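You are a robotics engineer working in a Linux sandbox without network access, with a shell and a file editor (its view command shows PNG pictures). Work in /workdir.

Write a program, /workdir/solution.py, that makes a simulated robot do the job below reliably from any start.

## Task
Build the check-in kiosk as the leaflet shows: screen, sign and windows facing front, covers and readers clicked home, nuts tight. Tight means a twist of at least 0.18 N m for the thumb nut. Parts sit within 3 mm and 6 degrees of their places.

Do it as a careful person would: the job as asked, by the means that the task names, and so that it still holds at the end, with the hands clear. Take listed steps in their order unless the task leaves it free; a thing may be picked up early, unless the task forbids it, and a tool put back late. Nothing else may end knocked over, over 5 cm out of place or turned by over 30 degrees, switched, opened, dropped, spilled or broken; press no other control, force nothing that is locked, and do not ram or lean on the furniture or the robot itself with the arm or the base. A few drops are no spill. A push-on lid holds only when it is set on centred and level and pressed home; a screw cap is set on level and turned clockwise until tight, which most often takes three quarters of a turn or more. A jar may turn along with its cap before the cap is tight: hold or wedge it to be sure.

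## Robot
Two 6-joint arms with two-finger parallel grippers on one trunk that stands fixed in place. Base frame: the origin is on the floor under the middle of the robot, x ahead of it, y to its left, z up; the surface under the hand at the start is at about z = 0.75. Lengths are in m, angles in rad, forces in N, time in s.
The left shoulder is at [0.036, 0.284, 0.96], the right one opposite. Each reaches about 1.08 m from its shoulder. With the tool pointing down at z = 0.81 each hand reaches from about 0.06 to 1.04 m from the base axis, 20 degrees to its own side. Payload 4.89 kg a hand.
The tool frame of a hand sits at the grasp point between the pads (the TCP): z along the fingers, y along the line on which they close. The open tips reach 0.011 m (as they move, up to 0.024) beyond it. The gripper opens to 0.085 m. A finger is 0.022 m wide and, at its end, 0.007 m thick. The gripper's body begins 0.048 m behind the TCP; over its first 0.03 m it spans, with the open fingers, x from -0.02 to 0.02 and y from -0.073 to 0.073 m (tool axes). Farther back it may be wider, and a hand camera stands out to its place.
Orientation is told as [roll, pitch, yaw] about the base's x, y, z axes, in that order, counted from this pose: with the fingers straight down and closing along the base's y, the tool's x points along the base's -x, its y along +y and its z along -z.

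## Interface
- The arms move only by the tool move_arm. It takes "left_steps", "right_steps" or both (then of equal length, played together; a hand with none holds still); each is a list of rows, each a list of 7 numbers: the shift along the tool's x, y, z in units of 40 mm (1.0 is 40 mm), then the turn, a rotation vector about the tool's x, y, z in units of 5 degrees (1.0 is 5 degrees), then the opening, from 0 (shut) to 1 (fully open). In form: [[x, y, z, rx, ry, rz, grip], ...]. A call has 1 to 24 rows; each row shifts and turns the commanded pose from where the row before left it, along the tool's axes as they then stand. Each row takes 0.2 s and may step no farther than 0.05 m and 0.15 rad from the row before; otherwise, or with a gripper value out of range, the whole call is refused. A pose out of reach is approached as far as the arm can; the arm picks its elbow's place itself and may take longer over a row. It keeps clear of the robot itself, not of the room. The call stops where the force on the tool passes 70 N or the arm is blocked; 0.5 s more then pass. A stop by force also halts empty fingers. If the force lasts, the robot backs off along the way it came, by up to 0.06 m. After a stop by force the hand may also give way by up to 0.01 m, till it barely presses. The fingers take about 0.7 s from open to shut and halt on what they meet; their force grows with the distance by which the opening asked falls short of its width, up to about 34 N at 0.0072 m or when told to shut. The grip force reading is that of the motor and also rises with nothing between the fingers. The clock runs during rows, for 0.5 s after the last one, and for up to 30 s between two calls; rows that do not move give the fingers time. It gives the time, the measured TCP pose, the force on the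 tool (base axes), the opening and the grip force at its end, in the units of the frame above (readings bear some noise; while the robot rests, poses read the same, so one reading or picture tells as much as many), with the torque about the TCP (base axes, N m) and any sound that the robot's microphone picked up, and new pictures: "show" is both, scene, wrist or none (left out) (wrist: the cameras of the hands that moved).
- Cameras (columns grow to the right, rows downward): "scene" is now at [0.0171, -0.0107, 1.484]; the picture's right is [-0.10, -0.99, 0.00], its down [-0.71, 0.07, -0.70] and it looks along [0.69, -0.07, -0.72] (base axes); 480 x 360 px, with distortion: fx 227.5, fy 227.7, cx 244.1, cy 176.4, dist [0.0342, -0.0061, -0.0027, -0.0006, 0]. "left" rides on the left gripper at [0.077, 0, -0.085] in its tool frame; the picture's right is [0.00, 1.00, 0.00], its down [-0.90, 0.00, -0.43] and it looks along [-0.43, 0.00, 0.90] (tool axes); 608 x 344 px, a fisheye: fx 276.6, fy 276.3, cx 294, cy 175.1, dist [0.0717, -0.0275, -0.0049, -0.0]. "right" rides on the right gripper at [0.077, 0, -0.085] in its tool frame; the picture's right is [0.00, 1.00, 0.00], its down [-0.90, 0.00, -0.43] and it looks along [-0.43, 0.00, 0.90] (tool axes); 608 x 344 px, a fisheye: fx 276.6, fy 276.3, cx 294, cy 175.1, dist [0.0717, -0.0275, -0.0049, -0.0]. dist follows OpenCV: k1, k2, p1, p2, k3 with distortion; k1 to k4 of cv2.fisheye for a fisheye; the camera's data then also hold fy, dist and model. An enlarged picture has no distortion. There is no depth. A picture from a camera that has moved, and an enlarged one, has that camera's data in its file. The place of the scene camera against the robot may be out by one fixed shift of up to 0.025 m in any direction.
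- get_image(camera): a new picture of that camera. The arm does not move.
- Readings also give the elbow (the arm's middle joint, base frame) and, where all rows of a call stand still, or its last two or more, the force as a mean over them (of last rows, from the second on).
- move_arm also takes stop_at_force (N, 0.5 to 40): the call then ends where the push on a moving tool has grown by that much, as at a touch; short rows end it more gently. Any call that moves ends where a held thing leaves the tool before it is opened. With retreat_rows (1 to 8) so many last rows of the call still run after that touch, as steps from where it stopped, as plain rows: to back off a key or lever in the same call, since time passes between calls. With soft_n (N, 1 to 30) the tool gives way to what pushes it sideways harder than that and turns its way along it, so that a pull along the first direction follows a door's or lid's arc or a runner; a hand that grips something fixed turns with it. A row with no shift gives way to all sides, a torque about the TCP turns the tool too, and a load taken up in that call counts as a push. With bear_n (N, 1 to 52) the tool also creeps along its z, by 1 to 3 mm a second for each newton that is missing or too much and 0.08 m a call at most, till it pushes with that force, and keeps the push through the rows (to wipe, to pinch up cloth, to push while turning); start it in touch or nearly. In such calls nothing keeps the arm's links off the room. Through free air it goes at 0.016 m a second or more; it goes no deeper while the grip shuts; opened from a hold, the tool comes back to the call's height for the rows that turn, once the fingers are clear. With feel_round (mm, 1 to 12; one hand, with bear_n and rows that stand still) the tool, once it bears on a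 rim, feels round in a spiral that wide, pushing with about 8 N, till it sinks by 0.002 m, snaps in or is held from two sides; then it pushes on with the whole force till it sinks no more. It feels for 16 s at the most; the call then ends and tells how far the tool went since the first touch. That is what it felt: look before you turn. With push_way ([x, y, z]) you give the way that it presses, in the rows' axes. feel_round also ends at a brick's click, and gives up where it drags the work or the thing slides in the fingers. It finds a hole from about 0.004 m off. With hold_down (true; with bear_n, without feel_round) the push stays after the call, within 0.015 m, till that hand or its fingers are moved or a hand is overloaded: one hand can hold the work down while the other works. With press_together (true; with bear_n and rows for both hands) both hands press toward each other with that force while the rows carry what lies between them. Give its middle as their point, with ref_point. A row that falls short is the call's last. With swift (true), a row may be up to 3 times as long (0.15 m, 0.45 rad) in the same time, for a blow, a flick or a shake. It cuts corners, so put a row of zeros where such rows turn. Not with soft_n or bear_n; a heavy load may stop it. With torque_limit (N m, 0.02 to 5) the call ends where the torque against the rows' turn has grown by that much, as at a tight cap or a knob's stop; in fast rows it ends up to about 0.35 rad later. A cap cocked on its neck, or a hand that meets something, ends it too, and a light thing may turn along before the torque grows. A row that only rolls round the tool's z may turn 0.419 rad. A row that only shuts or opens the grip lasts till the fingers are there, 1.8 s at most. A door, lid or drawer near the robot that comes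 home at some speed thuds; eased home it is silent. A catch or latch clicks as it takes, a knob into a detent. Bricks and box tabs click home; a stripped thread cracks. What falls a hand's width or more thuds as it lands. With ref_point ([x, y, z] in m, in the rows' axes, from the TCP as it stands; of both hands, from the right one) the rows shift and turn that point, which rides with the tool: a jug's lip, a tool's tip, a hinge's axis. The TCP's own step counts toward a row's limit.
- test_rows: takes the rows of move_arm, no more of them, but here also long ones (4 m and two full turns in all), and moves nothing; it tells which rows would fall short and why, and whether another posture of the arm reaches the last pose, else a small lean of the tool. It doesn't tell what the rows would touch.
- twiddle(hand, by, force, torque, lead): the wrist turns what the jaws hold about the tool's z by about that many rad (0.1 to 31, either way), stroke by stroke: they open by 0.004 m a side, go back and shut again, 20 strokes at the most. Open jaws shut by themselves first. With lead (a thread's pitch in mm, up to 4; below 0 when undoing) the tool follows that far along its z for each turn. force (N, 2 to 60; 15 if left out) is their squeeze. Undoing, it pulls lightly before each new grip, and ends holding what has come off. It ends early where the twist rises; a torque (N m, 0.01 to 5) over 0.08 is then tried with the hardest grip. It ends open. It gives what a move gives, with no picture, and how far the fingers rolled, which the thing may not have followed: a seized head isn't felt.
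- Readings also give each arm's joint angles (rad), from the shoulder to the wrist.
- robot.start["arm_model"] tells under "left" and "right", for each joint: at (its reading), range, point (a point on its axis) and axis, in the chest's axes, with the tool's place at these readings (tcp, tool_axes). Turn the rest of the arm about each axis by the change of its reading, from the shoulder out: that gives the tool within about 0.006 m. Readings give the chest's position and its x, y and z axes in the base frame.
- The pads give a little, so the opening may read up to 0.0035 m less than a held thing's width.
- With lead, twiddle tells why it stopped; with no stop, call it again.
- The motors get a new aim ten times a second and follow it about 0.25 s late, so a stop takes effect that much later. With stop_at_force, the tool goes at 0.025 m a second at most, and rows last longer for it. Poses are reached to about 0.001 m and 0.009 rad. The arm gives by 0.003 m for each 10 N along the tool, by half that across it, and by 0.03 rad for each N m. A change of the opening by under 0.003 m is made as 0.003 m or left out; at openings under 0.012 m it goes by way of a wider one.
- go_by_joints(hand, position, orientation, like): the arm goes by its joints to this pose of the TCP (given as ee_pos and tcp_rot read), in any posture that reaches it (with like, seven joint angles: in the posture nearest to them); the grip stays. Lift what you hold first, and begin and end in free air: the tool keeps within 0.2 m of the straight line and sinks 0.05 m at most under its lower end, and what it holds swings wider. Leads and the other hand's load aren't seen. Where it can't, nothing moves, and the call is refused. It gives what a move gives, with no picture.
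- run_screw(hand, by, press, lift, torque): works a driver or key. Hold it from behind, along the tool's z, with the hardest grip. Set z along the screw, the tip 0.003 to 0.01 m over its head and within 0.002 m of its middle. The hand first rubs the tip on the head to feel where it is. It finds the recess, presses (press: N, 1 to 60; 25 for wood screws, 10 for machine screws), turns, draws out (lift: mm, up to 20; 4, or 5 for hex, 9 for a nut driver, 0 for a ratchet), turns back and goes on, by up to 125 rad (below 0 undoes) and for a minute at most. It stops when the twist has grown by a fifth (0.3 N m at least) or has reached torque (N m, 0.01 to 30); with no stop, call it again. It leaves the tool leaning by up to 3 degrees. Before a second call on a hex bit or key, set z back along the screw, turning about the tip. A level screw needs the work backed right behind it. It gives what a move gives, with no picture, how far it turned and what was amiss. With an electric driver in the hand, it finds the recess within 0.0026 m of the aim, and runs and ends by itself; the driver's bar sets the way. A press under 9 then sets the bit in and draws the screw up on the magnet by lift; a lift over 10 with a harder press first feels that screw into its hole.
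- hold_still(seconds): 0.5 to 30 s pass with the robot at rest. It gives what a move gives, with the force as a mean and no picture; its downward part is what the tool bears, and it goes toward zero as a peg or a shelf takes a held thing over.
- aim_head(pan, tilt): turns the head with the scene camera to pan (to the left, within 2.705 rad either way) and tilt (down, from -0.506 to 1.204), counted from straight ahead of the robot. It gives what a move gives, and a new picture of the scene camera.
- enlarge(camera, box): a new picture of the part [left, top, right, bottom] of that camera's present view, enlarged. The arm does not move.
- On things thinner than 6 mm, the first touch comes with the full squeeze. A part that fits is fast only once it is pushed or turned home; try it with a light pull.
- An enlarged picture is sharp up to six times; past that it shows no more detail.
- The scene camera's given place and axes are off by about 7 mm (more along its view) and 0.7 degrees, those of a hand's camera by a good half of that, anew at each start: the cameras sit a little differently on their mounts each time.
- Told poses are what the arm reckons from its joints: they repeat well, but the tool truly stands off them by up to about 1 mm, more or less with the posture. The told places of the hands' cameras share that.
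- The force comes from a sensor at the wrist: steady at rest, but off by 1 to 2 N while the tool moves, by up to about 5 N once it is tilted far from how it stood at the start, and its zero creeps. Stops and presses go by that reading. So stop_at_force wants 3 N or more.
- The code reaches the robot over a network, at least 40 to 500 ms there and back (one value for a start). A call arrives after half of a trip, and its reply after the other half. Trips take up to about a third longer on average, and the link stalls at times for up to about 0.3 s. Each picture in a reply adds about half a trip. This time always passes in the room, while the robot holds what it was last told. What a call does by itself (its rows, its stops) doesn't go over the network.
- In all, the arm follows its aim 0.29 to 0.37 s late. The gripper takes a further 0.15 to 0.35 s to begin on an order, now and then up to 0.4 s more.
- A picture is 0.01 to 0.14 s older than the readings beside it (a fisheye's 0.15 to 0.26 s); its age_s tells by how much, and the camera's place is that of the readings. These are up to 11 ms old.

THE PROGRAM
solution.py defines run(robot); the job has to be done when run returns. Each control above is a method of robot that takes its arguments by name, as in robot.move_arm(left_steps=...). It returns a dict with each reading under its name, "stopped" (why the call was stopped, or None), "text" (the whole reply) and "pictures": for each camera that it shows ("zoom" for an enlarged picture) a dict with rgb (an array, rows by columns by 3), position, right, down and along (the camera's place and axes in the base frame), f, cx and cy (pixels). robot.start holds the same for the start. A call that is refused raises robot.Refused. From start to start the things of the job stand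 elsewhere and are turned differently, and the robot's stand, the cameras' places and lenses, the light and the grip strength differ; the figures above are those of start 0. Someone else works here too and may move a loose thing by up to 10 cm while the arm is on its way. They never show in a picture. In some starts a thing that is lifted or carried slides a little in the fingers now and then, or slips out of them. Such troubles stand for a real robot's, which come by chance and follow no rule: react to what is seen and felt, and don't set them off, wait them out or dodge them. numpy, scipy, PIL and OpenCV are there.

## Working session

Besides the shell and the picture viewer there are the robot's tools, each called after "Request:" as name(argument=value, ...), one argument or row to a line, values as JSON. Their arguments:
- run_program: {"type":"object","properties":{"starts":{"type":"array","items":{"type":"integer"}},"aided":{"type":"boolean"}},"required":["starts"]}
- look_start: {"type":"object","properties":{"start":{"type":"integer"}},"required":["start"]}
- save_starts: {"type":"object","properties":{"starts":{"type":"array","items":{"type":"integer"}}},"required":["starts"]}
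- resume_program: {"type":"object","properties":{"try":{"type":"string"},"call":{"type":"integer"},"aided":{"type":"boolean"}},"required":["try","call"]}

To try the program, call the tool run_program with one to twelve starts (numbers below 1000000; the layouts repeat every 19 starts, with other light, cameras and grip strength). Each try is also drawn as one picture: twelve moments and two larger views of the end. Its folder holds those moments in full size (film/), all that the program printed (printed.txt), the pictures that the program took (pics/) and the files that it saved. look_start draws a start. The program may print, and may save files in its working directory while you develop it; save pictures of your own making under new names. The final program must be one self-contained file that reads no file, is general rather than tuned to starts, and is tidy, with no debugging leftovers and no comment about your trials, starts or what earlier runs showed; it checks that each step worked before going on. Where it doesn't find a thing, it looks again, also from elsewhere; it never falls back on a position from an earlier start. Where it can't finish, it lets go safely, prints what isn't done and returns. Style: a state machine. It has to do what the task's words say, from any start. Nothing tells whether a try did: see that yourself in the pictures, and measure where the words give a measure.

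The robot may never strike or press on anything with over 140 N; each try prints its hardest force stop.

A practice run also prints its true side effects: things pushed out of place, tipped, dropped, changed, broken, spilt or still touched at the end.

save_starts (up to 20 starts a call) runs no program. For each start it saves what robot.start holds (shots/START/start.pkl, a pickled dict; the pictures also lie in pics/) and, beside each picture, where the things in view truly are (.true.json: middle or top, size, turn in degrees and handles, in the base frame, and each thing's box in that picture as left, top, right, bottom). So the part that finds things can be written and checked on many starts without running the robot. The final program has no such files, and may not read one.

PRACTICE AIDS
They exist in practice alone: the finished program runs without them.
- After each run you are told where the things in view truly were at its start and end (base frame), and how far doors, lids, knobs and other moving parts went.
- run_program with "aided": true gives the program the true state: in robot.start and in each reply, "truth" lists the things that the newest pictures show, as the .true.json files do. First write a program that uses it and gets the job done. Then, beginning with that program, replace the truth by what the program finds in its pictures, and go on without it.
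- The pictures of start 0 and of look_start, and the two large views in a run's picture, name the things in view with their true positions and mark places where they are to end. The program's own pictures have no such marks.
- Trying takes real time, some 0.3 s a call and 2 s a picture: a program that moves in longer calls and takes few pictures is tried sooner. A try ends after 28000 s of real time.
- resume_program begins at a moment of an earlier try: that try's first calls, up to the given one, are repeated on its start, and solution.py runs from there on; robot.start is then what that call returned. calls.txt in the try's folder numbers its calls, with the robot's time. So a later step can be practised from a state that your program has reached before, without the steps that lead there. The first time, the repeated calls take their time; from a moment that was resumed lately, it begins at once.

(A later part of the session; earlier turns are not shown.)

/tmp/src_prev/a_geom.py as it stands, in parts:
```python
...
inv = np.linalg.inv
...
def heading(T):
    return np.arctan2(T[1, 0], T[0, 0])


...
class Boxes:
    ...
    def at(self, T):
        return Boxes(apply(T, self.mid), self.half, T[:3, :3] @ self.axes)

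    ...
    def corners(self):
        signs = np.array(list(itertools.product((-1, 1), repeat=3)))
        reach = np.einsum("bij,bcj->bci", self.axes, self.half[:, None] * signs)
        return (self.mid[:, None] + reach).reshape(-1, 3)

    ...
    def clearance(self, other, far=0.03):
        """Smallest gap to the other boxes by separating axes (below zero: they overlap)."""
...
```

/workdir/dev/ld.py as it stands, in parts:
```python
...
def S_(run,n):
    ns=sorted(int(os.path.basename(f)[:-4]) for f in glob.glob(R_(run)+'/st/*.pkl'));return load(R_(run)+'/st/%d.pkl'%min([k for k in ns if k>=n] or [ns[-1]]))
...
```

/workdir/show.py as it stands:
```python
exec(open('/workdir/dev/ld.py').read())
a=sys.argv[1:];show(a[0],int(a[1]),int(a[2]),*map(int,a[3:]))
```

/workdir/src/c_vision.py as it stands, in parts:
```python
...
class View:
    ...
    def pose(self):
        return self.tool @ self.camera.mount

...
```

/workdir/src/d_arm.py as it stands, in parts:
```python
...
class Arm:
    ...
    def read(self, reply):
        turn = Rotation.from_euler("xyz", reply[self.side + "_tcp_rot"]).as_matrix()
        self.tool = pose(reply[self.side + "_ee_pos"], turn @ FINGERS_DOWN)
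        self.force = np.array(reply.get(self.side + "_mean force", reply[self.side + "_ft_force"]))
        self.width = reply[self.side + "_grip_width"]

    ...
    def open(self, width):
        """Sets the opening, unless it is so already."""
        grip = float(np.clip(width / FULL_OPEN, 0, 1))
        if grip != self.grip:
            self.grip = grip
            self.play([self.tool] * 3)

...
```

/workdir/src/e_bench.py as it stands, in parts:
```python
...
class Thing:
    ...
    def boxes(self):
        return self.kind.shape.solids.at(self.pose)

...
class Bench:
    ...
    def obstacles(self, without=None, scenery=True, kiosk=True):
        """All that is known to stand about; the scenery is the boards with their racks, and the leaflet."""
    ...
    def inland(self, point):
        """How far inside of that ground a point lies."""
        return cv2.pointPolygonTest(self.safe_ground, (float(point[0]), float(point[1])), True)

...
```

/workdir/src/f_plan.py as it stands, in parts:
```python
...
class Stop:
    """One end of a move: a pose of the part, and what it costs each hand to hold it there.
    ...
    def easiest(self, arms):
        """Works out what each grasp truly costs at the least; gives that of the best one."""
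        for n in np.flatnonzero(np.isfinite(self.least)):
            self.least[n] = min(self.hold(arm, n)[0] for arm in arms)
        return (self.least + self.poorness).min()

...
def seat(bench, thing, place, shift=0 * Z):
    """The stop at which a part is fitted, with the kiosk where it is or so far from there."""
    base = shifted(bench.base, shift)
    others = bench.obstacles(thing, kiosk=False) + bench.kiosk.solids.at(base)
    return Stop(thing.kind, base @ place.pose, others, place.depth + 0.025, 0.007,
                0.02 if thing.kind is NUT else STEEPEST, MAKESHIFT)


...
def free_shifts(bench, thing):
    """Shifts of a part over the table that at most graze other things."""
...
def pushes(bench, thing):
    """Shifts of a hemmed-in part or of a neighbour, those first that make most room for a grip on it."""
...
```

```bash
cd /workdir; cat dev/t15.py; cat dev/ld.py; grep -n "stylus" -i src/b_models.py; ls runs/055_start82; ls runs/055_start82/pics | tail -20
```

```text
exec(open('/workdir/dev/ld.py').read())
job,st=S_(sys.argv[1],int(sys.argv[2]));b,th=job.bench,job.thing;arms=(job.arm,job.arm.other);kind=th.kind
for k in range(3):
    t0=time.time();m,f=plan_move(b,th,seat(b,th,job.place),arms)
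    print(m and (m.cost,m.arm.side,m.end.pose[2,:3],m.sequel),f,time.time()-t0)
    if m: break
    print(len(list(free_shifts(b,th))),len(pushes(b,th)));p=plan_push(b,th,arms);print(p and (p[0].kind.name,p[1],p[3]),time.time()-t0)
    if not p: break
    p[0].pose=shifted(p[0].pose,p[1])
exec(open('/workdir/dev/lib.py').read());exec(open('/workdir/dev/dbg.py').read())
def R_(run): return glob.glob('/workdir/runs/%03d_*'%int(run))[0] if str(run).isdigit() else '/workdir/runs/'+run
def S_(run,n):
    ns=sorted(int(os.path.basename(f)[:-4]) for f in glob.glob(R_(run)+'/st/*.pkl'));return load(R_(run)+'/st/%d.pkl'%min([k for k in ns if k>=n] or [ns[-1]]))
def V_(run,a,b):
    ns=sorted(int(os.path.basename(f)[:-4]) for f in glob.glob(R_(run)+'/vw/*.pkl'));return [loadview(R_(run)+'/vw/%d.pkl'%n) for n in ns if a<=n<=b]
def show(run,a,b,size=500,cols=3,plain=False,gain=1.5):
    ims=[]
    for v in V_(run,a,b):
        n=int(os.path.basename(v.file)[:-4]);job,st=S_(run,n);items=[]
        if job.thing is not None: items.append((job.thing.kind.shape,v.tool@job.held if job.held is not None else job.thing.pose))
        if job.bench.base is not None: items.append((job.bench.kiosk,job.bench.base))
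        im=draw(v,[] if plain else items,gain,size);cv2.putText(im,str(n),(5,15),0,.5,(255,255,0));ims.append(im)
    save('a',ims,min(cols,len(ims)))
NAMES={PACK:'power pack',BLOCK:'ballast block',POST:'frame post',SILL:'tablet sill',TABLET:'check-in tablet',RAIL:'frame rail',SIGN:'header sign',ROLL:'label roll',HOLDER:'stylus holder',STYLUS:'stylus',COVER:'ballast cover',NUT:'thumb nut'}
def err(kind,T,truth):
    m=apply(T,kind.shape.mid);ts=[t for t in truth or [] if t['name']==NAMES.get(kind)];tilt=np.degrees(np.arccos(np.abs(T[2,:3]).max()))
    if not ts: return 'tilt %.1f'%tilt
    t=min(ts,key=lambda t:norm(m-t['centre']));return '%s tilt %.1f/%d yaw %.1f'%(((m-t['centre'])*1e3).round(1),tilt,t['tilt'],(np.degrees(heading(T))-t['yaw']+45)%90-45)
def states(run,name):
    ns=sorted(int(os.path.basename(f)[:-4]) for f in glob.glob(R_(run)+'/st/*.pkl'));L=[l.split() for l in open(R_(run)+('/log.txt' if os.path.exists(R_(run)+'/log.txt') else '/printed.txt')) if l[0].isdigit()]
    return [(int(a[0]),int(b[0])) for a,b in zip(L,L[1:]) if a[1]==name]
if os.environ.get('NOVIEWS'):
    import types
    loadview=lambda f: types.SimpleNamespace(camera=types.SimpleNamespace(side='left'),file=f)
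74:        rolls = self in (ROLL, STYLUS) and abs(R[2, 2]) < 0.5
191:HOLDER = Kind("stylus holder", Shape(2).block(22, 22, (0, 40)).square(11, 11, (0, 0, 38)), WHITE,
195:STYLUS = Kind("stylus", Shape(2).rod(9, (0, 95), bevel=1, taper=9.5), RED, ROUND,
212:LOOSE_KINDS = (POST, TABLET, SIGN, COVER, RAIL, SILL, PRINTER_COVER, BLUE_READER, STYLUS, PACK,
246:    Place(STYLUS, (100, -66, 17), 37, 4),
calls.txt
film
film.png
log.txt
pics
printed.txt
solution.py
st
texts.txt
vw
980_zoom.json
980_zoom.png
982_zoom.json
982_zoom.png
984_zoom.json
984_zoom.png
986_zoom.json
986_zoom.png
988_zoom.json
988_zoom.png
990_zoom.json
990_zoom.png
992_zoom.json
992_zoom.png
994_zoom.json
994_zoom.png
996_zoom.json
996_zoom.png
998_zoom.json
998_zoom.png
```

```bash
cd /workdir; cat src/g_task.py | head -400
```

```text
# ---------------------------------------------------------------- the state machine

SURVEY_HEIGHT = 1.07
SURVEY_COLUMNS = {"right": (-0.64, -0.47, -0.3, -0.13), "left": (0.55, 0.38, 0.21, 0.04)}
SEARCH_RADII = (0.24, 0.36, 2.0, 2.0)
VISITS = 30
NUT_TORQUE = 0.28
HOPS = sorted((1.2 * np.array([0.87 * i, j + i % 2 / 2]) for i in range(-2, 3) for j in range(-2, 3 - i % 2)), key=norm)


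class State(enum.Enum):
    SURVEY = enum.auto()
    CALIBRATE = enum.auto()
    NEXT = enum.auto()
    SEARCH = enum.auto()
    LOOK = enum.auto()
    PLAN = enum.auto()
    PUSH = enum.auto()
    DRAG = enum.auto()
    APPROACH = enum.auto()
    GRASP = enum.auto()
    LIFT = enum.auto()
    CARRY = enum.auto()
    LAY_DOWN = enum.auto()
    HAND_OVER = enum.auto()
    FIND_BASE = enum.auto()
    ALIGN = enum.auto()
    ENTER = enum.auto()
    THREAD = enum.auto()
    PRESS = enum.auto()
    BACK_OUT = enum.auto()
    TIGHTEN = enum.auto()
    RELEASE = enum.auto()
    CHECK = enum.auto()
    FINISH = enum.auto()
    GIVE_UP = enum.auto()
    DONE = enum.auto()


class Job:
    """Each state is the method of the same name: it does its work and gives the next state."""

    def __init__(self, robot):
        right, left = self.arms = Arm(robot, "right"), Arm(robot, "left")
        right.other, left.other = left, right
        self.robot, self.bench = robot, Bench()
        self.first_views, self.views, self.leads = [], [], []
        self.place = self.thing = self.move = self.arm = self.held = self.lost_at = self.free = self.haul = None
        self.final = self.home = False
        self.sweeps = self.misfits = 0
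        self.visits = collections.Counter()

    def step(self, state):
        """Runs one state, unless it has come round too often for this part, or the part has slipped."""
        self.visits[state] += 1
        if self.visits[state] > (3 if state is State.SURVEY else VISITS):
            return State.GIVE_UP
        if self.held is not None and not self.holding():
            return self.slipped()
        try:
            return getattr(self, state.name.lower())()
        except self.robot.Refused as reason:
            print("Refused:", reason)
            return State.DONE if State.GIVE_UP in self.visits else State.GIVE_UP

    def slipped(self):
        """A part that left the pads right over one end of its move is looked for there first."""
        thing = self.thing
        thing.pose, thing.felt, self.held = self.arm.tool @ self.held, False, None
        for stop in (self.move.start, self.move.end):
            if stop.rise and norm((thing.middle - apply(stop.pose, thing.kind.shape.mid))[:2]) < 0.02:
                thing.pose = stop.pose
                return State.LOOK
        return State.SEARCH

    def again(self, state):
        """Tries a state anew with the part in hand; the third time, the part is set aside instead."""
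        self.misfits += 1
        return state if self.misfits % 3 or not self.holding() else self.set_aside()

    def set_aside(self):
        self.move, self.final = plan_aside(self.bench, self.thing, self.move, self.held), False
        return State.CARRY

    # ---- moving and looking

    def holding(self):
        return self.arm.width > self.move.width - min(5 * MM, self.move.width / 2)

    def load(self, arm):
        """The solids of what this hand holds, in its tool's frame."""
        return self.thing.kind.shape.solids.at(self.held) if arm is self.arm and self.held is not None else Boxes()

    def obstacles(self, arm):
        """What this hand has to keep clear of."""
        if self.held is None:
            return self.bench.obstacles()
        return self.bench.obstacles(self.thing) + self.load(arm.other).at(arm.other.tool)

    def travel(self, arm, goal):
        """Takes the hand, with what it holds, to the goal by a free way."""
        load = self.load(arm)
        corners = plan_path(arm, goal, self.obstacles(arm), load)
        return corners is not None and not arm.go(*corners, step=0.03 if len(load) else 0.045)["stopped"]

    def parked(self, arm):
        return gap(arm.tool, arm.parked)[0] < 0.01

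    def park(self, arm):
        return self.parked(arm) or self.travel(arm, arm.parked)

    def take_up(self, arm, target, sides, obstacles):
        """Takes the camera to the first of these sides of the target that it can get to."""
        for T in itertools.islice(viewpoints(arm, target, sides, obstacles), 8):
            if self.travel(arm, T):
                arm.open(FULL_OPEN)
                return True
        return False

    def watch(self, arm, target, radius, side):
        """A view of the target from about that side, in a list that is empty where there is no way to it."""
        obstacles = self.obstacles(arm)
        arrived = self.take_up(arm, target, open_sides(arm, target, radius, side, obstacles), obstacles)
        return [arm.look(target, radius)] if arrived else []

    def sweep(self, arms, middle=Z, radius=np.inf):
        """Views of the table from above, all over or round one spot; every other sweep looks from in between."""
        views, between = [], self.sweeps % 2
        for arm in arms:
            spots = [(x - 0.08 * between, y + 0.04 * between) for i, y in enumerate(SURVEY_COLUMNS[arm.side])
                     for x in (0.52, 0.65, 0.78, 0.9)[::(-1) ** i]]
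            for spot in spots:
                if norm(spot - middle[:2] - (0.04, 0)) < radius:
                    T = pose((*spot, SURVEY_HEIGHT), FINGERS_DOWN)
                    while not arm.reaches(T):
                        T = shifted(T, 0.01 * unit((arm.shoulder - T[:3, 3]) * (1, 1, 0)))
                    if self.park(arm.other) and self.travel(arm, T):
                        arm.open(FULL_OPEN)
                        views.append(arm.look(apply(arm.tool, (0.03, 0, 0.3)), 0.23))
        return views

    # ---- finding things

    def survey(self):
        """Pictures the whole table with both hand cameras."""
        for arm in self.arms:
            arm.go(shifted(arm.tool, Z * (SURVEY_HEIGHT + 0.03 - arm.tool[2, 3])))
        self.first_views = self.sweep(self.arms)
        return State.CALIBRATE

    def calibrate(self):
        """Sets each camera right on the base, and then finds all things in the survey's pictures."""
        bench, found = self.bench, []
        for arm in self.arms[::-1]:
            own = [view for view in self.first_views if view.camera is arm.camera]
            base = Relief(own, *SHARED_AREA).search(BASE, [BASE.resting(np.eye(3))], 1)[0][1]
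            self.park(arm.other)
            views = []
            for yaw, lean, distance in ((0, 0.25, 0.38), (0, 0.7, 0.36), (1.4, 0.65, 0.38), (1.6, 0.1, 0.31),
                                        (-1.6, 0.1, 0.36), (-1.4, 0.65, 0.36), (2.5 * arm.mirror[1], 0.3, 0.32)):
                nearer = unit((arm.shoulder - base[:3, 3]) * (1, 1, 0)) * 0.02
                poses = (arm.aim(base[:3, 3] + k * nearer, distance, yaw, lean, 0.25) for k in range(8))
                T = next(filter(arm.reaches, poses), None)
                if T is not None and not arm.go(T, rest=3)["stopped"]:
                    views.append(arm.look(base[:3, 3], 0.16))
            arm.go(shifted(arm.tool, Z * max(SURVEY_HEIGHT - arm.tool[2, 3], 0.01)))
            bench.base = calibrate(arm.camera, views, base)
            found.append(agreement(BASE.shape, bench.base, views)[0])
        if min(found) < 0.55:
            for arm in self.arms:
                arm.camera = Camera()
            bench.base = None
            return State.SURVEY
        bench.spot_leaflet(self.first_views)
        relief = Relief(self.first_views, *WORK_AREA)
        bench.spot_parts(relief)
        bench.spot_boards(relief)
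        bench.mark_ground()
        for view in self.first_views:
            view.shrink()
        return State.NEXT

    def next(self):
        """Turns to the leaflet's next step, and to the nearest part for it."""
        self.visits.clear()
        self.place = next((place for place in LEAFLET_STEPS if place not in self.bench.fitted), None)
        if self.place is None:
            return State.FINISH
        self.move = self.lost_at = None
        self.home, self.sweeps, self.leads = False, 0, []
        goal = apply(self.bench.base, self.place.pose[:3, 3])
        things = [thing for thing in self.bench.loose if thing.kind is self.place.kind]
        return self.choose(min(things, key=lambda thing: norm(thing.middle - goal), default=None))

    def choose(self, thing):
        self.thing = thing
        if thing is None:
            return State.SEARCH
        self.arm = min(self.arms, key=lambda arm: norm(arm.shoulder - thing.middle))
        return State.LOOK

    def search(self):
        """Follows up the next lead; where none is left, sweeps the table more widely than before."""
        bench, kind = self.bench, self.place.kind
        if self.thing is not None:
            bench.loose.remove(self.thing)
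            self.lost_at, self.thing = self.lost_at if self.sweeps else self.thing.middle, None
        if not self.leads:
            if self.sweeps == len(SEARCH_RADII):
                return State.GIVE_UP
            middle, radius = (Z, 2.0) if self.lost_at is None else (self.lost_at, SEARCH_RADII[self.sweeps])
            views = self.sweep(sorted(self.arms, key=self.parked), middle, radius)
            self.sweeps += 1
            low, high = (np.clip(middle[:2] + way * radius, *WORK_AREA) for way in (-1, 1))
            before = self.first_views * (self.lost_at is not None and self.sweeps < len(SEARCH_RADII))
            self.leads = bench.spot(kind, kind.falls(), Relief(views, low, high, bench.obstacles()), 3,
                                    20 + 10 * self.sweeps, before)
        bench.loose += self.leads[:1]
        return self.choose(self.leads.pop(0) if self.leads else None)

    def pair_of_views(self, thing):
        toward = unit((self.arm.shoulder - thing.middle) * (1, 1, 0))
        return [view for turn in (-1.2, 1.2)
                for view in self.watch(self.arm, thing.middle, thing.radius, rot(Z * turn) @ toward + 1.4 * Z)]

    def look(self):
        """Measures the part from close by, and goes round it until it is plain which way it faces."""
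        arm, bench, thing, kind = self.arm, self.bench, self.thing, self.thing.kind
        self.park(arm.other)
        others, views = bench.obstacles(thing), self.pair_of_views(thing)
        T = locate(kind, thing.pose, views, others)
        if GLIMPSED / 2 < likelihood(kind, T, views, others) < WELL_SEEN:
            views += self.watch(arm, thing.middle, thing.radius, Z)
            T = locate(kind, thing.pose, views, others)
        buried = kind.buried(T, bench.obstacles(thing, scenery=False)) > BURIED
        if likelihood(kind, T, views, others) < SEEN or (buried and self.sweeps):
            return State.SEARCH
        tried = [-Z]
        for guess in T @ np.array(kind.alike) if kind.face else ():
            normal = guess[:3, :3] @ kind.face[1]
            unseen = print_contrast(kind, guess, sights(kind, guess, views, 0.38), others) is None
            if unseen and max(np.dot(tried, normal)) < 0.7:
                if facing(kind, T, views, others)[1]:
                    break
                tried.append(normal)
                views += self.watch(arm, thing.middle, thing.radius, normal + 0.8 * Z)
        if thing.felt:
            T = min((T @ turn @ S for turn in kind.alike for S in kind.same), key=lambda T: gap(T, thing.pose)[1])
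        thing.pose = settle(kind, T if thing.felt else facing(kind, T, views, others)[0], views, others)
        self.views = views
        for other in bench.neighbours(thing) if self.sweeps else ():
            bench.refit(other, views)
        return self.accept() if self.home and self.in_place() else State.PLAN

    def locate_base(self, arm):
        """Measures the kiosk anew from three sides."""
        bench, middle = self.bench, self.bench.base[:3, 3]
        toward = unit((arm.shoulder - middle) * (1, 1, 0))
        views = [view for turn in (-1, 0, 1) for view in self.watch(arm, middle, 0.3, rot(Z * turn) @ toward + 1.4 * Z)]
        T = hunt(bench.kiosk, around(bench.base, middle, (X, Y, Z), (112, 112, 30), (4, 4, 2)), views, 2)
        T = fit(bench.kiosk, T, views, (5, 4, 3, 2, 1.5, 1), weight=ON_TOP)
        bench.base = max((bench.base, T), key=lambda T: agreement(bench.kiosk, T, views)[0])

    def find_base(self):
        """Finds the base where it has been moved to, and sees whether the hold on the part still suits it."""
        self.locate_base(self.arm.other)
        move = Move(0, self.arm, self.move.n, self.move.start, seat(self.bench, self.thing, self.place))
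        if move.put is None:
            return self.set_aside()
        self.move = move
        return self.again(State.CARRY)

    # ---- picking up and carrying

    def plan(self):
        """Chooses the hand and the grip, or first a way to make room for them."""
        bench, thing, arms = self.bench, self.thing, (self.arm, self.arm.other)
        goal, self.haul = seat(bench, thing, self.place), None
        self.move, self.final = plan_move(bench, thing, goal, arms)
        if self.move is None and goal.easiest(arms) == np.inf:
            self.haul = plan_drag(bench, thing, self.place, arms)
            if self.haul is None:
                return State.GIVE_UP
            self.move, self.final = plan_move(bench, thing, seat(bench, thing, self.place, self.haul[0]), arms)
        if self.move is None:
            return State.PUSH
        if self.haul and (self.final or self.move.sequel):
            return State.DRAG
        if self.move.arm is not self.arm:
            self.arm = self.move.arm
            return State.LOOK
        return State.APPROACH

    def shove(self, shift, arm, first, force):
        """Pushes with the shut fingers from that pose on; gives how far the pushed thing went."""
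        self.arm, way, moved = arm, unit(shift), 0
        arm.open(0)
        if self.park(arm.other) and self.travel(arm, shifted(first, RISE * Z)):
            if not arm.go(first, step=0.004, stop_at_force=4)["stopped"]:
                arm.go(shifted(first, shift + RUN_UP * way), step=0.003, stop_at_force=force)
                moved = max((arm.tool - first)[:3, 3] @ way - RUN_UP, 0)
                arm.go(shifted(arm.tool, -way * (RUN_UP + min(moved, 0.006))), step=0.002, rest=0)
            arm.go(shifted(arm.tool, RISE * Z), step=0.008)
        return way * moved

    def push(self):
        """Makes room for a grip by shoving the part or a neighbour."""
        plan = plan_push(self.bench, self.thing, (self.arm, self.arm.other))
        if plan is None:
            return State.SEARCH
        mover, shift = plan[:2]
        moved = self.shove(*plan[1:], force=7)
        mover.pose, mover.felt, self.thing.fumbles = shifted(mover.pose, moved), False, []
        mover.jams += [unit(shift)] * bool(norm(moved) < 0.7 * norm(shift))
        if mover is not self.thing:
            self.bench.refit(mover, self.pair_of_views(mover))
        return State.LOOK

    def drag(self):
        """Slides the kiosk a little where no hand can hold the part at its place."""
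        self.bench.base = shifted(self.bench.base, self.shove(*self.haul, force=40))
        self.locate_base(self.arm)
        return self.choose(self.thing)

    def above_pick(self):
        return shifted(self.move.pick, way_up(self.move.pick) * self.move.start.rise)

    def approach(self):
        """Goes over the part, and sees that it is still there."""
        arm, thing, move = self.arm, self.thing, self.move
        shape, others = thing.kind.shape, self.bench.obstacles(thing)
        if not self.travel(arm, self.above_pick()):
            return State.LOOK
        arm.open(move.width + move.start.opening)
        views = [arm.look(thing.middle, norm(shape.size) / 2 + 0.015)]
        T = settle(thing.kind, thing.pose, self.views + views, others)
        if agreement(shape, T, views, others)[0] < 0.3:
            return State.SEARCH if self.sweeps else State.LOOK
        move.pick = T @ inv(thing.pose) @ move.pick
        thing.pose = T
        return State.GRASP

    def grasp(self):
        """Closes on the part; the opening has to read its width."""
        arm, thing, move = self.arm, self.thing, self.move
        arm.go(self.above_pick(), rest=0)
        if arm.go(move.pick, step=0.005, stop_at_force=6)["stopped"]:
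            arm.go(shifted(arm.tool, way_up(arm.tool) * 2 * MM))
        if gap(arm.tool, move.pick)[0] < 5 * MM:
            arm.open(0)
        if not (arm.grip == 0 and -5 * MM < arm.width - move.width < 3 * MM):
            empty = arm.width < 2 * MM
            self.fumbled()
            return State.SEARCH if empty and (self.sweeps or len(thing.fumbles) > 1) else State.LOOK
        self.held, self.free, arm.heard = inv(arm.tool) @ thing.pose, arm.force, ""
        self.home, self.misfits, self.sweeps, self.leads = False, 0, 0, []
        if self.started():
            return State.TIGHTEN if thing.kind is NUT else State.PRESS
        return State.LIFT

    def fumbled(self):
        """Notes the grip that failed, and draws the hand back."""
        self.held = None
        self.thing.fumbles.append(self.move.pick)
        self.arm.open(self.move.width + self.move.start.opening)
        self.arm.go(self.above_pick(), step=0.01)

    def lift(self):
        """Lifts the part, and sets it back if it is caught, cocked, or by its width lies on another side."""
        arm, thing, move, kind = self.arm, self.thing, self.move, self.thing.kind
        stuck = arm.go(self.above_pick(), step=0.008, stop_at_force=12)["stopped"]
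        if not self.holding():
            return self.slipped()
        turns = np.array(kind.alike[:1] if kind.face else kind.alike)
        sizes = np.abs((self.held @ turns)[:, 1, :3]) @ kind.shape.size
        errors = np.abs(sizes - sizes[0] + move.width - arm.width)
        errors[0] -= 0.5 * MM
        thing.felt = np.ptp(sizes) > MM and errors.min() < 0.6 * MM
        thing.pose = thing.pose @ turns[errors.argmin()]
        if not stuck and errors.argmin() == 0 and arm.width < move.width + 1.2 * MM:
            thing.fumbles.clear()
            return State.CARRY
        arm.go(move.pick, step=0.004, stop_at_force=4)
        self.fumbled()
        return State.LOOK

    def started(self):
        """Whether the part stands in the mouth of its place already, the right way round."""
        off, turn = gap(self.arm.tool, self.target(self.height()))
        return self.final and self.height() < self.place.depth and off < 4 * MM and turn < 0.15

    def target(self, height):
        """The tool pose that holds the part so high above where the move ends."""
        goal = self.bench.base @ self.place.pose if self.final else self.move.end.pose
        kind = self.thing.kind
        if kind.round:
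            planned = self.move.put @ self.held
            upright = Z if planned[:3, 2] @ goal[:3, 2] > 0 else -Z
```

```bash
cd /workdir; cat src/g_task.py | tail -n +401; cat src/e_bench.py
```

```text
            axes = rot(swing(planned[:3, 2], goal[:3, :3] @ upright)) @ planned[:3, :3]
            T = pose(apply(goal, kind.shape.mid) - axes @ kind.shape.mid, axes) @ inv(self.held)
        else:
            T = min(goal @ kind.same @ inv(self.held), key=lambda T: gap(T, self.move.put)[1])
        return shifted(T, Z * height)

    def carry(self):
        """Takes the part to above where the move ends."""
        if not (self.park(self.arm.other) and self.travel(self.arm, self.target(self.move.end.rise))):
            return self.again(State.CARRY)
        return State.ALIGN if self.final else State.HAND_OVER if self.move.sequel else State.LAY_DOWN

    def follow(self, views):
        """Updates how the part sits between the pads."""
        tool = self.arm.tool
        self.held = inv(tool) @ slide(self.thing.kind.shape, tool @ self.held, tool, views,
                                      self.bench.obstacles(self.thing))

    def lay_down(self):
        """Sets the part down by touch, to be gripped anew."""
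        arm = self.arm
        arm.go(self.target(0.01), step=0.005, stop_at_force=4)
        if self.holding():
            arm.go(self.target(-0.008), step=0.0008, stop_at_force=3)
        if not self.holding():
            return State.LAY_DOWN
        self.let_go()
        return State.LOOK

    def hand_over(self):
        """Lets go only once the other hand's opening reads the part's width."""
        giver, taker, sequel, shape = self.arm, self.arm.other, self.move.sequel, self.thing.kind.shape
        grip, radius = inv(sequel.start.pose) @ sequel.pick, norm(shape.size) / 2 + 0.015
        if not self.travel(taker, backed_off(giver.tool @ self.held @ grip)):
            return self.again(State.HAND_OVER)
        taker.open(sequel.width + 0.016)
        views = [arm.look(apply(giver.tool @ self.held, shape.mid), radius) for arm in (giver, taker)]
        self.follow(views)
        T = fit(shape, giver.tool @ self.held, views[1:], (3, 2, 1.5, 1), weight=belief((2, 2, 2, 0.4, 0.4, 0.4)))
        taker.go(backed_off(T @ grip), rest=0)
        if self.holding() and not taker.go(T @ grip, step=0.005, stop_at_force=5)["stopped"]:
            taker.open(0)
            if abs(taker.width - sequel.width) < 2.5 * MM:
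                giver.open(self.move.width + 0.016)
                giver.go(backed_off(giver.tool), step=0.008)
                self.arm, self.move, self.held, self.final = taker, sequel, inv(grip), True
                return State.CARRY
            taker.open(sequel.width + 0.016)
        taker.go(backed_off(taker.tool), step=0.008)
        return self.again(State.HAND_OVER)

    def let_go(self):
        arm, move = self.arm, self.move
        self.thing.pose, self.held = arm.tool @ self.held, None
        arm.open(max(move.width + move.end.opening, 0.014))
        arm.go(shifted(arm.tool, way_up(arm.tool) * min(move.end.rise, 0.06)), step=0.008)

    # ---- fitting

    def height(self):
        """How far above its seat the part is."""
        return self.arm.tool[2, 3] - self.target(0)[2, 3]

    def down(self):
        return [float(v) for v in -self.arm.tool[2, :3]]

    def second_view(self, target, screens):
        """The other hand's view, set right by the kiosk in it, in a list that is empty where that hand is away."""
        bench, helper = self.bench, self.arm.other
        if self.parked(helper):
            return []
        view = helper.look(target, norm(self.thing.kind.shape.size) / 2 + 0.05)
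        poses = around(bench.base, target, view.pose[:3, :3].T, (6, 6, 0.5), (0.5, 0.5, 0.25))
        seen = fit(bench.kiosk, hunt(bench.kiosk, poses, [view], 0.4, screens), [view], (1.5, 1.5, 1, 1), screens,
                   belief((2, 2, 2, 0.3, 0.3, 0.3)))
        view.tool = bench.base @ inv(seen) @ view.tool
        return [view]

    def bring_helper(self):
        """Takes the other hand's camera to a new side from which it sees the held part well."""
        arm, helper, shape = self.arm, self.arm.other, self.thing.kind.shape
        tool = self.target(self.place.depth + 15 * MM)
        middle = apply(tool @ self.held, shape.mid)
        screens = self.bench.obstacles(self.thing).grown(5 * MM) + arm.body(tool)
        used = unit(apply(helper.tool, CAMERA[:3, 3]) - middle) * (not self.parked(helper))
        sides = [side for side in telling_sides(shape, tool @ self.held, tool, screens) if side @ used < 0.85]
        obstacles = self.obstacles(helper)
        for roll in range(0, 360, 20 if self.place.kind is NUT else 360):
            obstacles += arm.body(self.target(0) @ turned(Z, roll))
        self.take_up(helper, middle - 0.01 * Z, sides, obstacles)

    def align(self):
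        """Holds the part over its place, and measures both until the part keeps still."""
        arm, bench, place, shape = self.arm, self.bench, self.place, self.thing.kind.shape
        self.bring_helper()
        wide = 25 * MM, 0.14, (3, 3, 1, 0.1, 0.1, 2)
        close = 12 * MM, norm(shape.size[:2]) / 2 + 0.03, (1, 1, 0.2, 0.05, 0.05, 0.2)
        for count, (above, radius, spread) in enumerate([wide] + [close] * 3):
            if arm.go(self.target(place.depth + above), step=0.01)["stopped"] or not self.holding():
                return State.BACK_OUT
            entry = apply(bench.base @ place.pose, (place.depth + above) * Z)
            view, load, before = arm.look(entry, radius), self.load(arm).at(arm.tool), self.held
            bench.base = fit(bench.kiosk, bench.base, [view], (3, 2, 1.5, 1, 1), load, belief(spread))
            if agreement(bench.kiosk, bench.base, [view], load)[0] < 0.3:
                return State.FIND_BASE
            self.follow([view] + self.second_view((entry + apply(arm.tool @ self.held, shape.mid)) / 2, load))
            if not arm.reaches(self.target(0), 0.05) or arm.body(self.target(0)).clearance(self.obstacles(arm)) < -MM:
                return self.set_aside()
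            if count and shape.travel(before, self.held) < 2.5 * MM:
                break
        arm.go(self.target(place.depth + 4 * MM), step=0.004, rest=3)
        self.free, arm.heard = arm.force, ""
        return State.THREAD if place.ends else State.ENTER

    def enter(self):
        """Dips the part into the mouth of its place, feeling round for it if it meets the rim."""
        arm, place = self.arm, self.place
        arm.go(self.target(place.depth - 3.5 * MM), step=0.001, rest=3)
        if arm.force[2] - self.free[2] > 3 and self.holding():
            arm.play([arm.tool] * 2, bear_n=8, feel_round=3, push_way=self.down())
        if self.height() > place.depth - 2 * MM:
            return State.BACK_OUT
        return State.TIGHTEN if place.kind is NUT else State.PRESS

    def poised(self, x, y, z):
        """The tool pose that holds a long part off its entry by x, and by y and z at either end (mm)."""
        place = self.place
        entry = shifted(self.bench.base @ place.pose, place.depth * Z)
        axes = rot(swing(X, np.array([2 * place.ends[0], y[1] - y[0], z[1] - z[0]])))
        return entry @ pose(np.array([x, np.mean(y), np.mean(z)]) * MM, axes) @ inv(entry) @ self.target(place.depth)

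    def dips(self, above, *below):
        """Whether the part sinks to these poses without meeting anything; if not, it is raised again."""
        arm = self.arm
        arm.go(above, step=0.003, rest=3)
        free = arm.force
        for T in below:
            if arm.go(T, step=0.001, rest=3)["stopped"] or arm.force[2] - free[2] > 1.8:
                arm.go(above, step=0.002, rest=0)
                return False
        return True

    def thread(self):
        """Feels one end of a long part into its post, and then the other."""
        back, depths = self.place.ends[1], (3, -2.5, -5)
        for x, y in HOPS:
            if not self.holding() or self.dips(*(self.poised(x + back, (y, y), (z, z + 8)) for z in depths)):
                for dx, dy in HOPS:
                    poses = [self.poised(x + dx - back, (y, y + dy), (-5, z)) for z in depths]
                    if not self.holding() or self.dips(*poses):
                        self.arm.go(self.poised(x + dx / 2, (y, y + dy), (-7, -7)), step=0.001, rest=3)
                        return State.PRESS
                break
        return State.BACK_OUT

    def press(self):
        """Lowers the part and pushes it home: to its click, if it has one, or else to its depth."""
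        arm, place, snags = self.arm, self.place, 0
        while self.height() > 4 * MM and snags < 2 and self.holding():
            way = 0.2 * MM * (arm.force - self.free) * (1, 1, 0) - Z * min(self.height() - 2 * MM, 0.028)
            snags += bool(arm.go(shifted(arm.tool, way), step=0.004, rest=3, stop_at_force=8)["stopped"])
        for push in (place.push, place.push + 14):
            if not self.holding() or self.height() > 0.035:
                break
            arm.play([arm.tool] * 8, bear_n=push, push_way=self.down())
            self.home = "snap" in arm.heard if place.clicks else self.height() < 2.5 * MM
            if self.home:
                return State.RELEASE
        return State.BACK_OUT

    def back_out(self):
        """Draws a part that does not go in up again, to try anew or to grip it anew."""
        arm, move = self.arm, self.move
        arm.go(shifted(arm.tool, Z * 3 * MM), step=0.002)
        free = shifted(arm.tool, Z * max(move.end.rise - self.height(), 0))
        if arm.go(free, step=0.005, stop_at_force=12)["stopped"] and self.holding():
            arm.play([arm.tool] * 8, bear_n=self.place.push, push_way=self.down())
            self.home = self.place.kind is not NUT
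            return State.RELEASE
        return State.FIND_BASE if self.misfits == 1 else self.again(State.ALIGN)

    def tighten(self):
        """Turns the nut until the twist rises to the torque asked for."""
        arm, move = self.arm, self.move
        height = self.height()
        self.thing.pose, self.held = arm.tool @ self.held, inv(move.put) @ move.end.pose
        far, turn = gap(arm.tool, self.target(height))
        if far > 1.2 * MM or turn > 0.025:
            arm.open(move.width + 0.01)
            arm.go(self.target(height), step=0.002)
            arm.open(0)
        for _ in range(5):
            reason = arm.call("twiddle", hand=arm.side, by=31, force=20, torque=NUT_TORQUE, lead=1)["stopped"]
            if reason:
                break
        self.home = "torque" in (reason or "")
        self.let_go()
        return State.CHECK

    def release(self):
        self.let_go()
        return State.CHECK

    def in_place(self):
        """Whether the part, as last seen, is well within the tolerances of its place."""
        kind, goal = self.place.kind, self.bench.base @ self.place.pose
        T = self.thing.pose
        turn = (min(angle(T[:3, 2], (goal @ S)[:3, 2]) for S in kind.same) if kind.round
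                else min(gap(T, goal @ S)[1] for S in kind.same))
        return norm(self.thing.middle - apply(goal, kind.shape.mid)) < 2.5 * MM and turn < np.radians(4.5)

    def check(self):
        """Sees whether the part, now let go, sits in its place."""
        arm, bench, place, thing = self.arm, self.bench, self.place, self.thing
        shape = place.kind.shape
        views = [arm.look(thing.middle, max(norm(shape.size) / 2 + 0.03, 0.07))]
        bench.base = fit(bench.kiosk, bench.base, views, (2, 1.5, 1, 1), thing.boxes,
                         belief((1, 1, 0.3, 0.05, 0.05, 0.3)))
        views += self.second_view(thing.middle, thing.boxes)
        self.park(arm.other)
        goal, others = bench.base @ place.pose, bench.obstacles(thing)
        poses = around(goal, goal[:3, 3], (Z, goal[:3, 0], Y), (25, 12, 0), (1, 1, 1))
        guesses = (0.08, goal), (0, hunt(shape, poses, views, 0.5, others))
        fits = [(bonus, fit(shape, T, views, (2, 1.5, 1, 1), others, belief((1, 1, 3, 1, 1, 2))))
                for bonus, T in guesses]
        thing.pose = max(fits, key=lambda entry: entry[0] + agreement(shape, entry[1], views, others)[0])[1]
        seen = agreement(shape, thing.pose, views, others)[0] > SEEN
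        return self.accept() if self.home and seen and self.in_place() else State.LOOK

    def accept(self):
        self.bench.loose.remove(self.thing)
        self.bench.add_fitted(self.place)
        return State.NEXT

    def finish(self):
        """Takes both hands clear."""
        for arm in self.arms:
            self.park(arm)
        return State.DONE

    def give_up(self):
        """Sets down what is held, at a free spot if there is a way to one, and says what is left to do."""
        arm = self.arm
        print("Not done:", ", ".join(place.kind.name for place in LEAFLET_STEPS if place not in self.bench.fitted))
        if self.held is not None:
            self.set_aside()
            self.carry()
            arm.go(shifted(arm.tool, Z * (TABLE - arm.tool[2, 3])), step=0.002, stop_at_force=3)
            self.let_go()
        return State.FINISH


def run(robot):
    job, state = Job(robot), State.SURVEY
    while state is not State.DONE:
        state = job.step(state)


# ---------------------------------------------------------------- what stands on the table

WORK_AREA = (0.3, -0.8), (1.12, 0.7)  # within reach of either hand
SHARED_AREA = (0.4, -0.35), (1.0, 0.3)  # within reach of both
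TABLE_TOP = Boxes((0.9, 0, TABLE - 0.2), (0.7, 1.0, 0.2))
GLIMPSED, SEEN, WELL_SEEN = 0.33, 0.42, 0.6
BURIED = 0.13


class Thing:
    """A part or a board.

    fumbles: the tool poses that failed to grip it. jams: the ways in which it could not be pushed.
    felt: whether the pads have told on which side it lies.
    """

    def __init__(self, kind, T):
        self.kind, self.pose = kind, T
        self.fumbles, self.jams, self.felt = [], [], False

    @property
    def radius(self):
        """How much a picture of it has to take in."""
        return norm(self.kind.shape.size) / 2 + 0.025

    @property
    def boxes(self):
        return self.kind.shape.solids.at(self.pose)

    @property
    def middle(self):
        return apply(self.pose, self.kind.shape.mid)


class Bench:
    """The base with what is fitted to it, the loose parts, their boards and the leaflet."""

    def __init__(self):
        self.base = None
        self.fitted = []
        self.kiosk = BASE.shape
        self.loose = []
        self.boards = []
        self.safe_ground = None
        self.leaflet = Boxes()

    def add_fitted(self, place):
        self.fitted.append(place)
        self.kiosk = Shape(BASE.shape.spacing).join(BASE.shape, np.eye(4))
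        for fitted in self.fitted:
            self.kiosk.join(fitted.kind.shape, fitted.pose)
        self.kiosk.done()

    def obstacles(self, without=None, scenery=True, kiosk=True):
        """All that is known to stand about; the scenery is the boards with their racks, and the leaflet."""
        boxes = TABLE_TOP + (self.leaflet if scenery else Boxes())
        if kiosk and self.base is not None:
            boxes += self.kiosk.solids.at(self.base)
        for thing in self.loose + self.boards * scenery:
            if thing is not without:
                boxes += thing.boxes
        return boxes

    def beside(self, thing):
        """The obstacles that rise above a thing's foot."""
        return self.obstacles(thing).above(thing.boxes.corners()[:, 2].min() + 3 * MM)

    def mark_ground(self):
        """Takes the ground between the things, as they stand now, for table."""
        corners = self.obstacles()[len(TABLE_TOP + self.leaflet):].corners()
        self.safe_ground = cv2.convexHull(corners[:, :2].astype(np.float32))

    def inland(self, point):
        """How far inside of that ground a point lies."""
        return cv2.pointPolygonTest(self.safe_ground, (float(point[0]), float(point[1])), True)

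    def missing(self, kind):
        wanted = sum(place.kind is kind for place in LEAFLET_STEPS if place not in self.fitted)
        return wanted - sum(thing.kind is kind for thing in self.loose)

    def spot(self, kind, groups, relief, count, tries, before=()):
        """Up to so many new things of a kind, from the likeliest places that nothing known takes up.

        What earlier views, from before the thing went astray, bear out as well counts for little.
        """
        known, taken, found = self.obstacles(), self.obstacles(scenery=False), []
        for poses in groups:
            free = (entry for entry in relief.search(kind, poses, 300)
                    if kind.shape.solids.at(entry[1]).clearance(taken) > -0.012)
            for votes, T in itertools.islice(free, tries):
                score, T = examine(kind, T, relief.views, known)
                if score > GLIMPSED:
                    found.append((votes + score - 0.7 * likelihood(kind, T, before, known), Thing(kind, T)))
        things = []
        for merit, thing in sorted(found, key=lambda entry: -entry[0]):
            printed = self.leaflet.hide(thing.middle[None], thing.middle + Z).any()
            if merit > 0.55 and len(things) < count and not printed and kind.buried(thing.pose, taken) < BURIED:
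                things.append(thing)
                taken += thing.boxes
        return things

    def neighbours(self, thing):
        return [other for other in self.loose if other is not thing and other.boxes.clearance(thing.boxes) < 0.025]

    def refit(self, thing, views):
        """Follows a part that may have been jostled, if the views show it well."""
        others = self.obstacles(thing)
        T = locate(thing.kind, thing.pose, views, others)
        if likelihood(thing.kind, T, views, others) > WELL_SEEN and gap(T, thing.pose)[1] < 0.8:
            thing.pose = T

    def spot_parts(self, relief):
        """Adds the parts that are still wanted but not known."""
        for kind in LOOSE_KINDS:
            if self.missing(kind) > 0:
                any_side = kind in (PACK, BLOCK, HOLDER, ORANGE_READER, ROLL)
                self.loose += self.spot(kind, [kind.stances(any_side)], relief, self.missing(kind), 12)

    def spot_leaflet(self, views):
        """Finds the leaflet, which leans back somewhere behind the base."""
        shape, stance = LEAFLET.shape, LEAFLET.resting(rot(X * np.radians(-30)), TABLE + 4 * MM)
        relief = Relief(views, (self.base[0, 3] + 0.1, WORK_AREA[0][1]), np.add(WORK_AREA[1], (0.1, 0)))
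        poses = [fit(shape, T, views, (12, 8, 5, 3), weight=ON_TOP)
                 for _, T in relief.search(LEAFLET, [stance], 16, range(-130, -50))]
        best = max(poses, key=lambda T: agreement(shape, T, views)[0])
        self.leaflet = shape.solids.at(best).grown((0.03, 0.01, 0.01))

    def spot_boards(self, relief):
        """Follows each board from a part that stands in one of its racks, or else looks for the board itself."""
        for kind, racked, at in BOARDS:
            standing = [thing.pose for thing in self.loose if thing.kind is racked and abs(thing.pose[2, 2]) > 0.95]
            poses = [pose((*T[:2, 3], TABLE), rot(Z * heading(T)) @ turn) @ pose(np.multiply(at, -MM))
                     for T in standing for turn in HALF_TURN]
            if not poses:
                poses = [T for _, T in relief.search(kind, [kind.resting(np.eye(3))], 16)
                         if all(gap(T, board.pose)[0] > kind.shape.size[0] for board in self.boards)]
            others = self.obstacles()
            poses = [fit(kind.shape, T, relief.views, (6, 4, 3, 2), others, ON_TOP) for T in poses]
            poses.sort(key=lambda T: -agreement(kind.shape, T, relief.views, others)[0])
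            self.boards += [Thing(kind, T) for T in poses[:1]]
```

```bash
cd /workdir; OMP_NUM_THREADS=1 python show.py 055_start82 763 766 500 2
```

```text
(no output)
```

View /workdir/v/a.png

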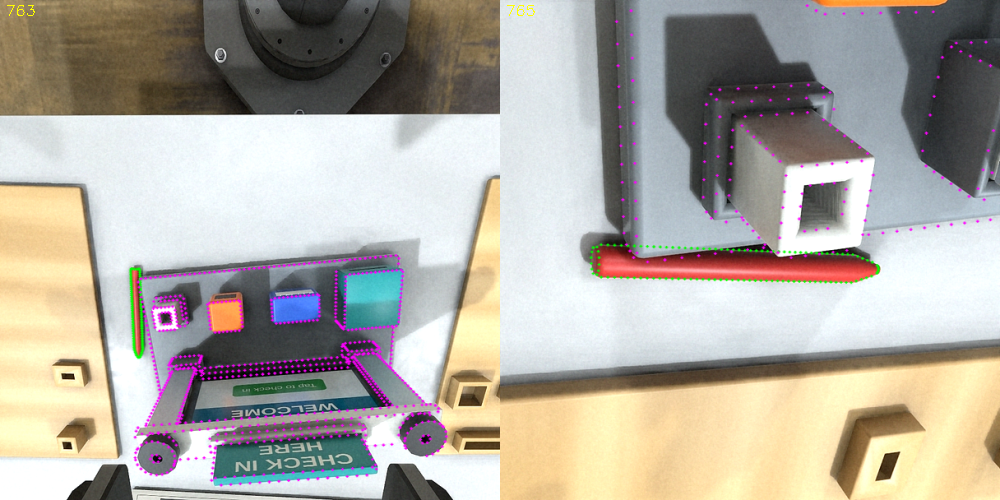

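```bash
cd /workdir; cat > dev/t28.py <<'E'
exec(open('/workdir/dev/ld.py').read())
job,st=S_('055_start82',767);b,th=job.bench,job.thing;arms=(job.arm,job.arm.other);kind=th.kind
np.set_printoptions(precision=3,suppress=True)
print(st, th.pose, b.base, inv(b.base)@th.pose)
others=b.obstacles(th)
for t in b.boards: print(t.kind.name,t.pose[:3,3],heading(t.pose), t.boxes.clearance(th.boxes))
print('kiosk',b.kiosk.solids.at(b.base).clearance(th.boxes))
goal=seat(b,th,job.place);start=Stop(kind,th.pose,others)
t0=time.time()
print(goal.easiest(arms),start.easiest(arms),time.time()-t0)
print(len(list(free_shifts(b,th))),[(p[1].round(3)) for p in pushes(b,th)[:10]],b.inland(th.middle))
print(th.boxes.corners()[:,2].min())
E
NOVIEWS=1 OMP_NUM_THREADS=1 timeout 300 python dev/t28.py
```

```text
State.PLAN [[-0.084  0.    -0.996  0.577]
 [-0.996 -0.     0.084 -0.254]
 [-0.     1.     0.     0.754]
 [ 0.     0.     0.     1.   ]] [[ 0.08   0.997 -0.001  0.581]
 [-0.997  0.08  -0.002 -0.105]
 [-0.002  0.001  1.     0.75 ]
 [ 0.     0.     0.     1.   ]] [[ 0.986 -0.002 -0.164  0.148]
 [-0.164  0.001 -0.986 -0.016]
 [ 0.002  1.     0.001  0.004]
 [ 0.     0.     0.     1.   ]]
frame board [0.555 0.211 0.75 ] -1.5727948908858729 0.03
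small parts board [ 0.558 -0.41   0.75 ] -1.5938657275746246 0.03
kiosk -0.0005610953081588848
0.5197905909696949 inf 16.831300735473633
64 [array([-0.09 ,  0.008,  0.   ]), array([-0.1  ,  0.008,  0.   ]), array([-0.11 ,  0.009,  0.   ]), array([-0.08 ,  0.007,  0.   ]), array([-0.12,  0.01,  0.  ]), array([-0.13 ,  0.011,  0.   ]), array([-0.07 ,  0.006,  0.   ]), array([-0.06 ,  0.005,  0.   ]), array([-0.05 ,  0.004,  0.   ]), array([-0.04 ,  0.003,  0.   ])] 0.14594359889768788
0.7496781669451571
```

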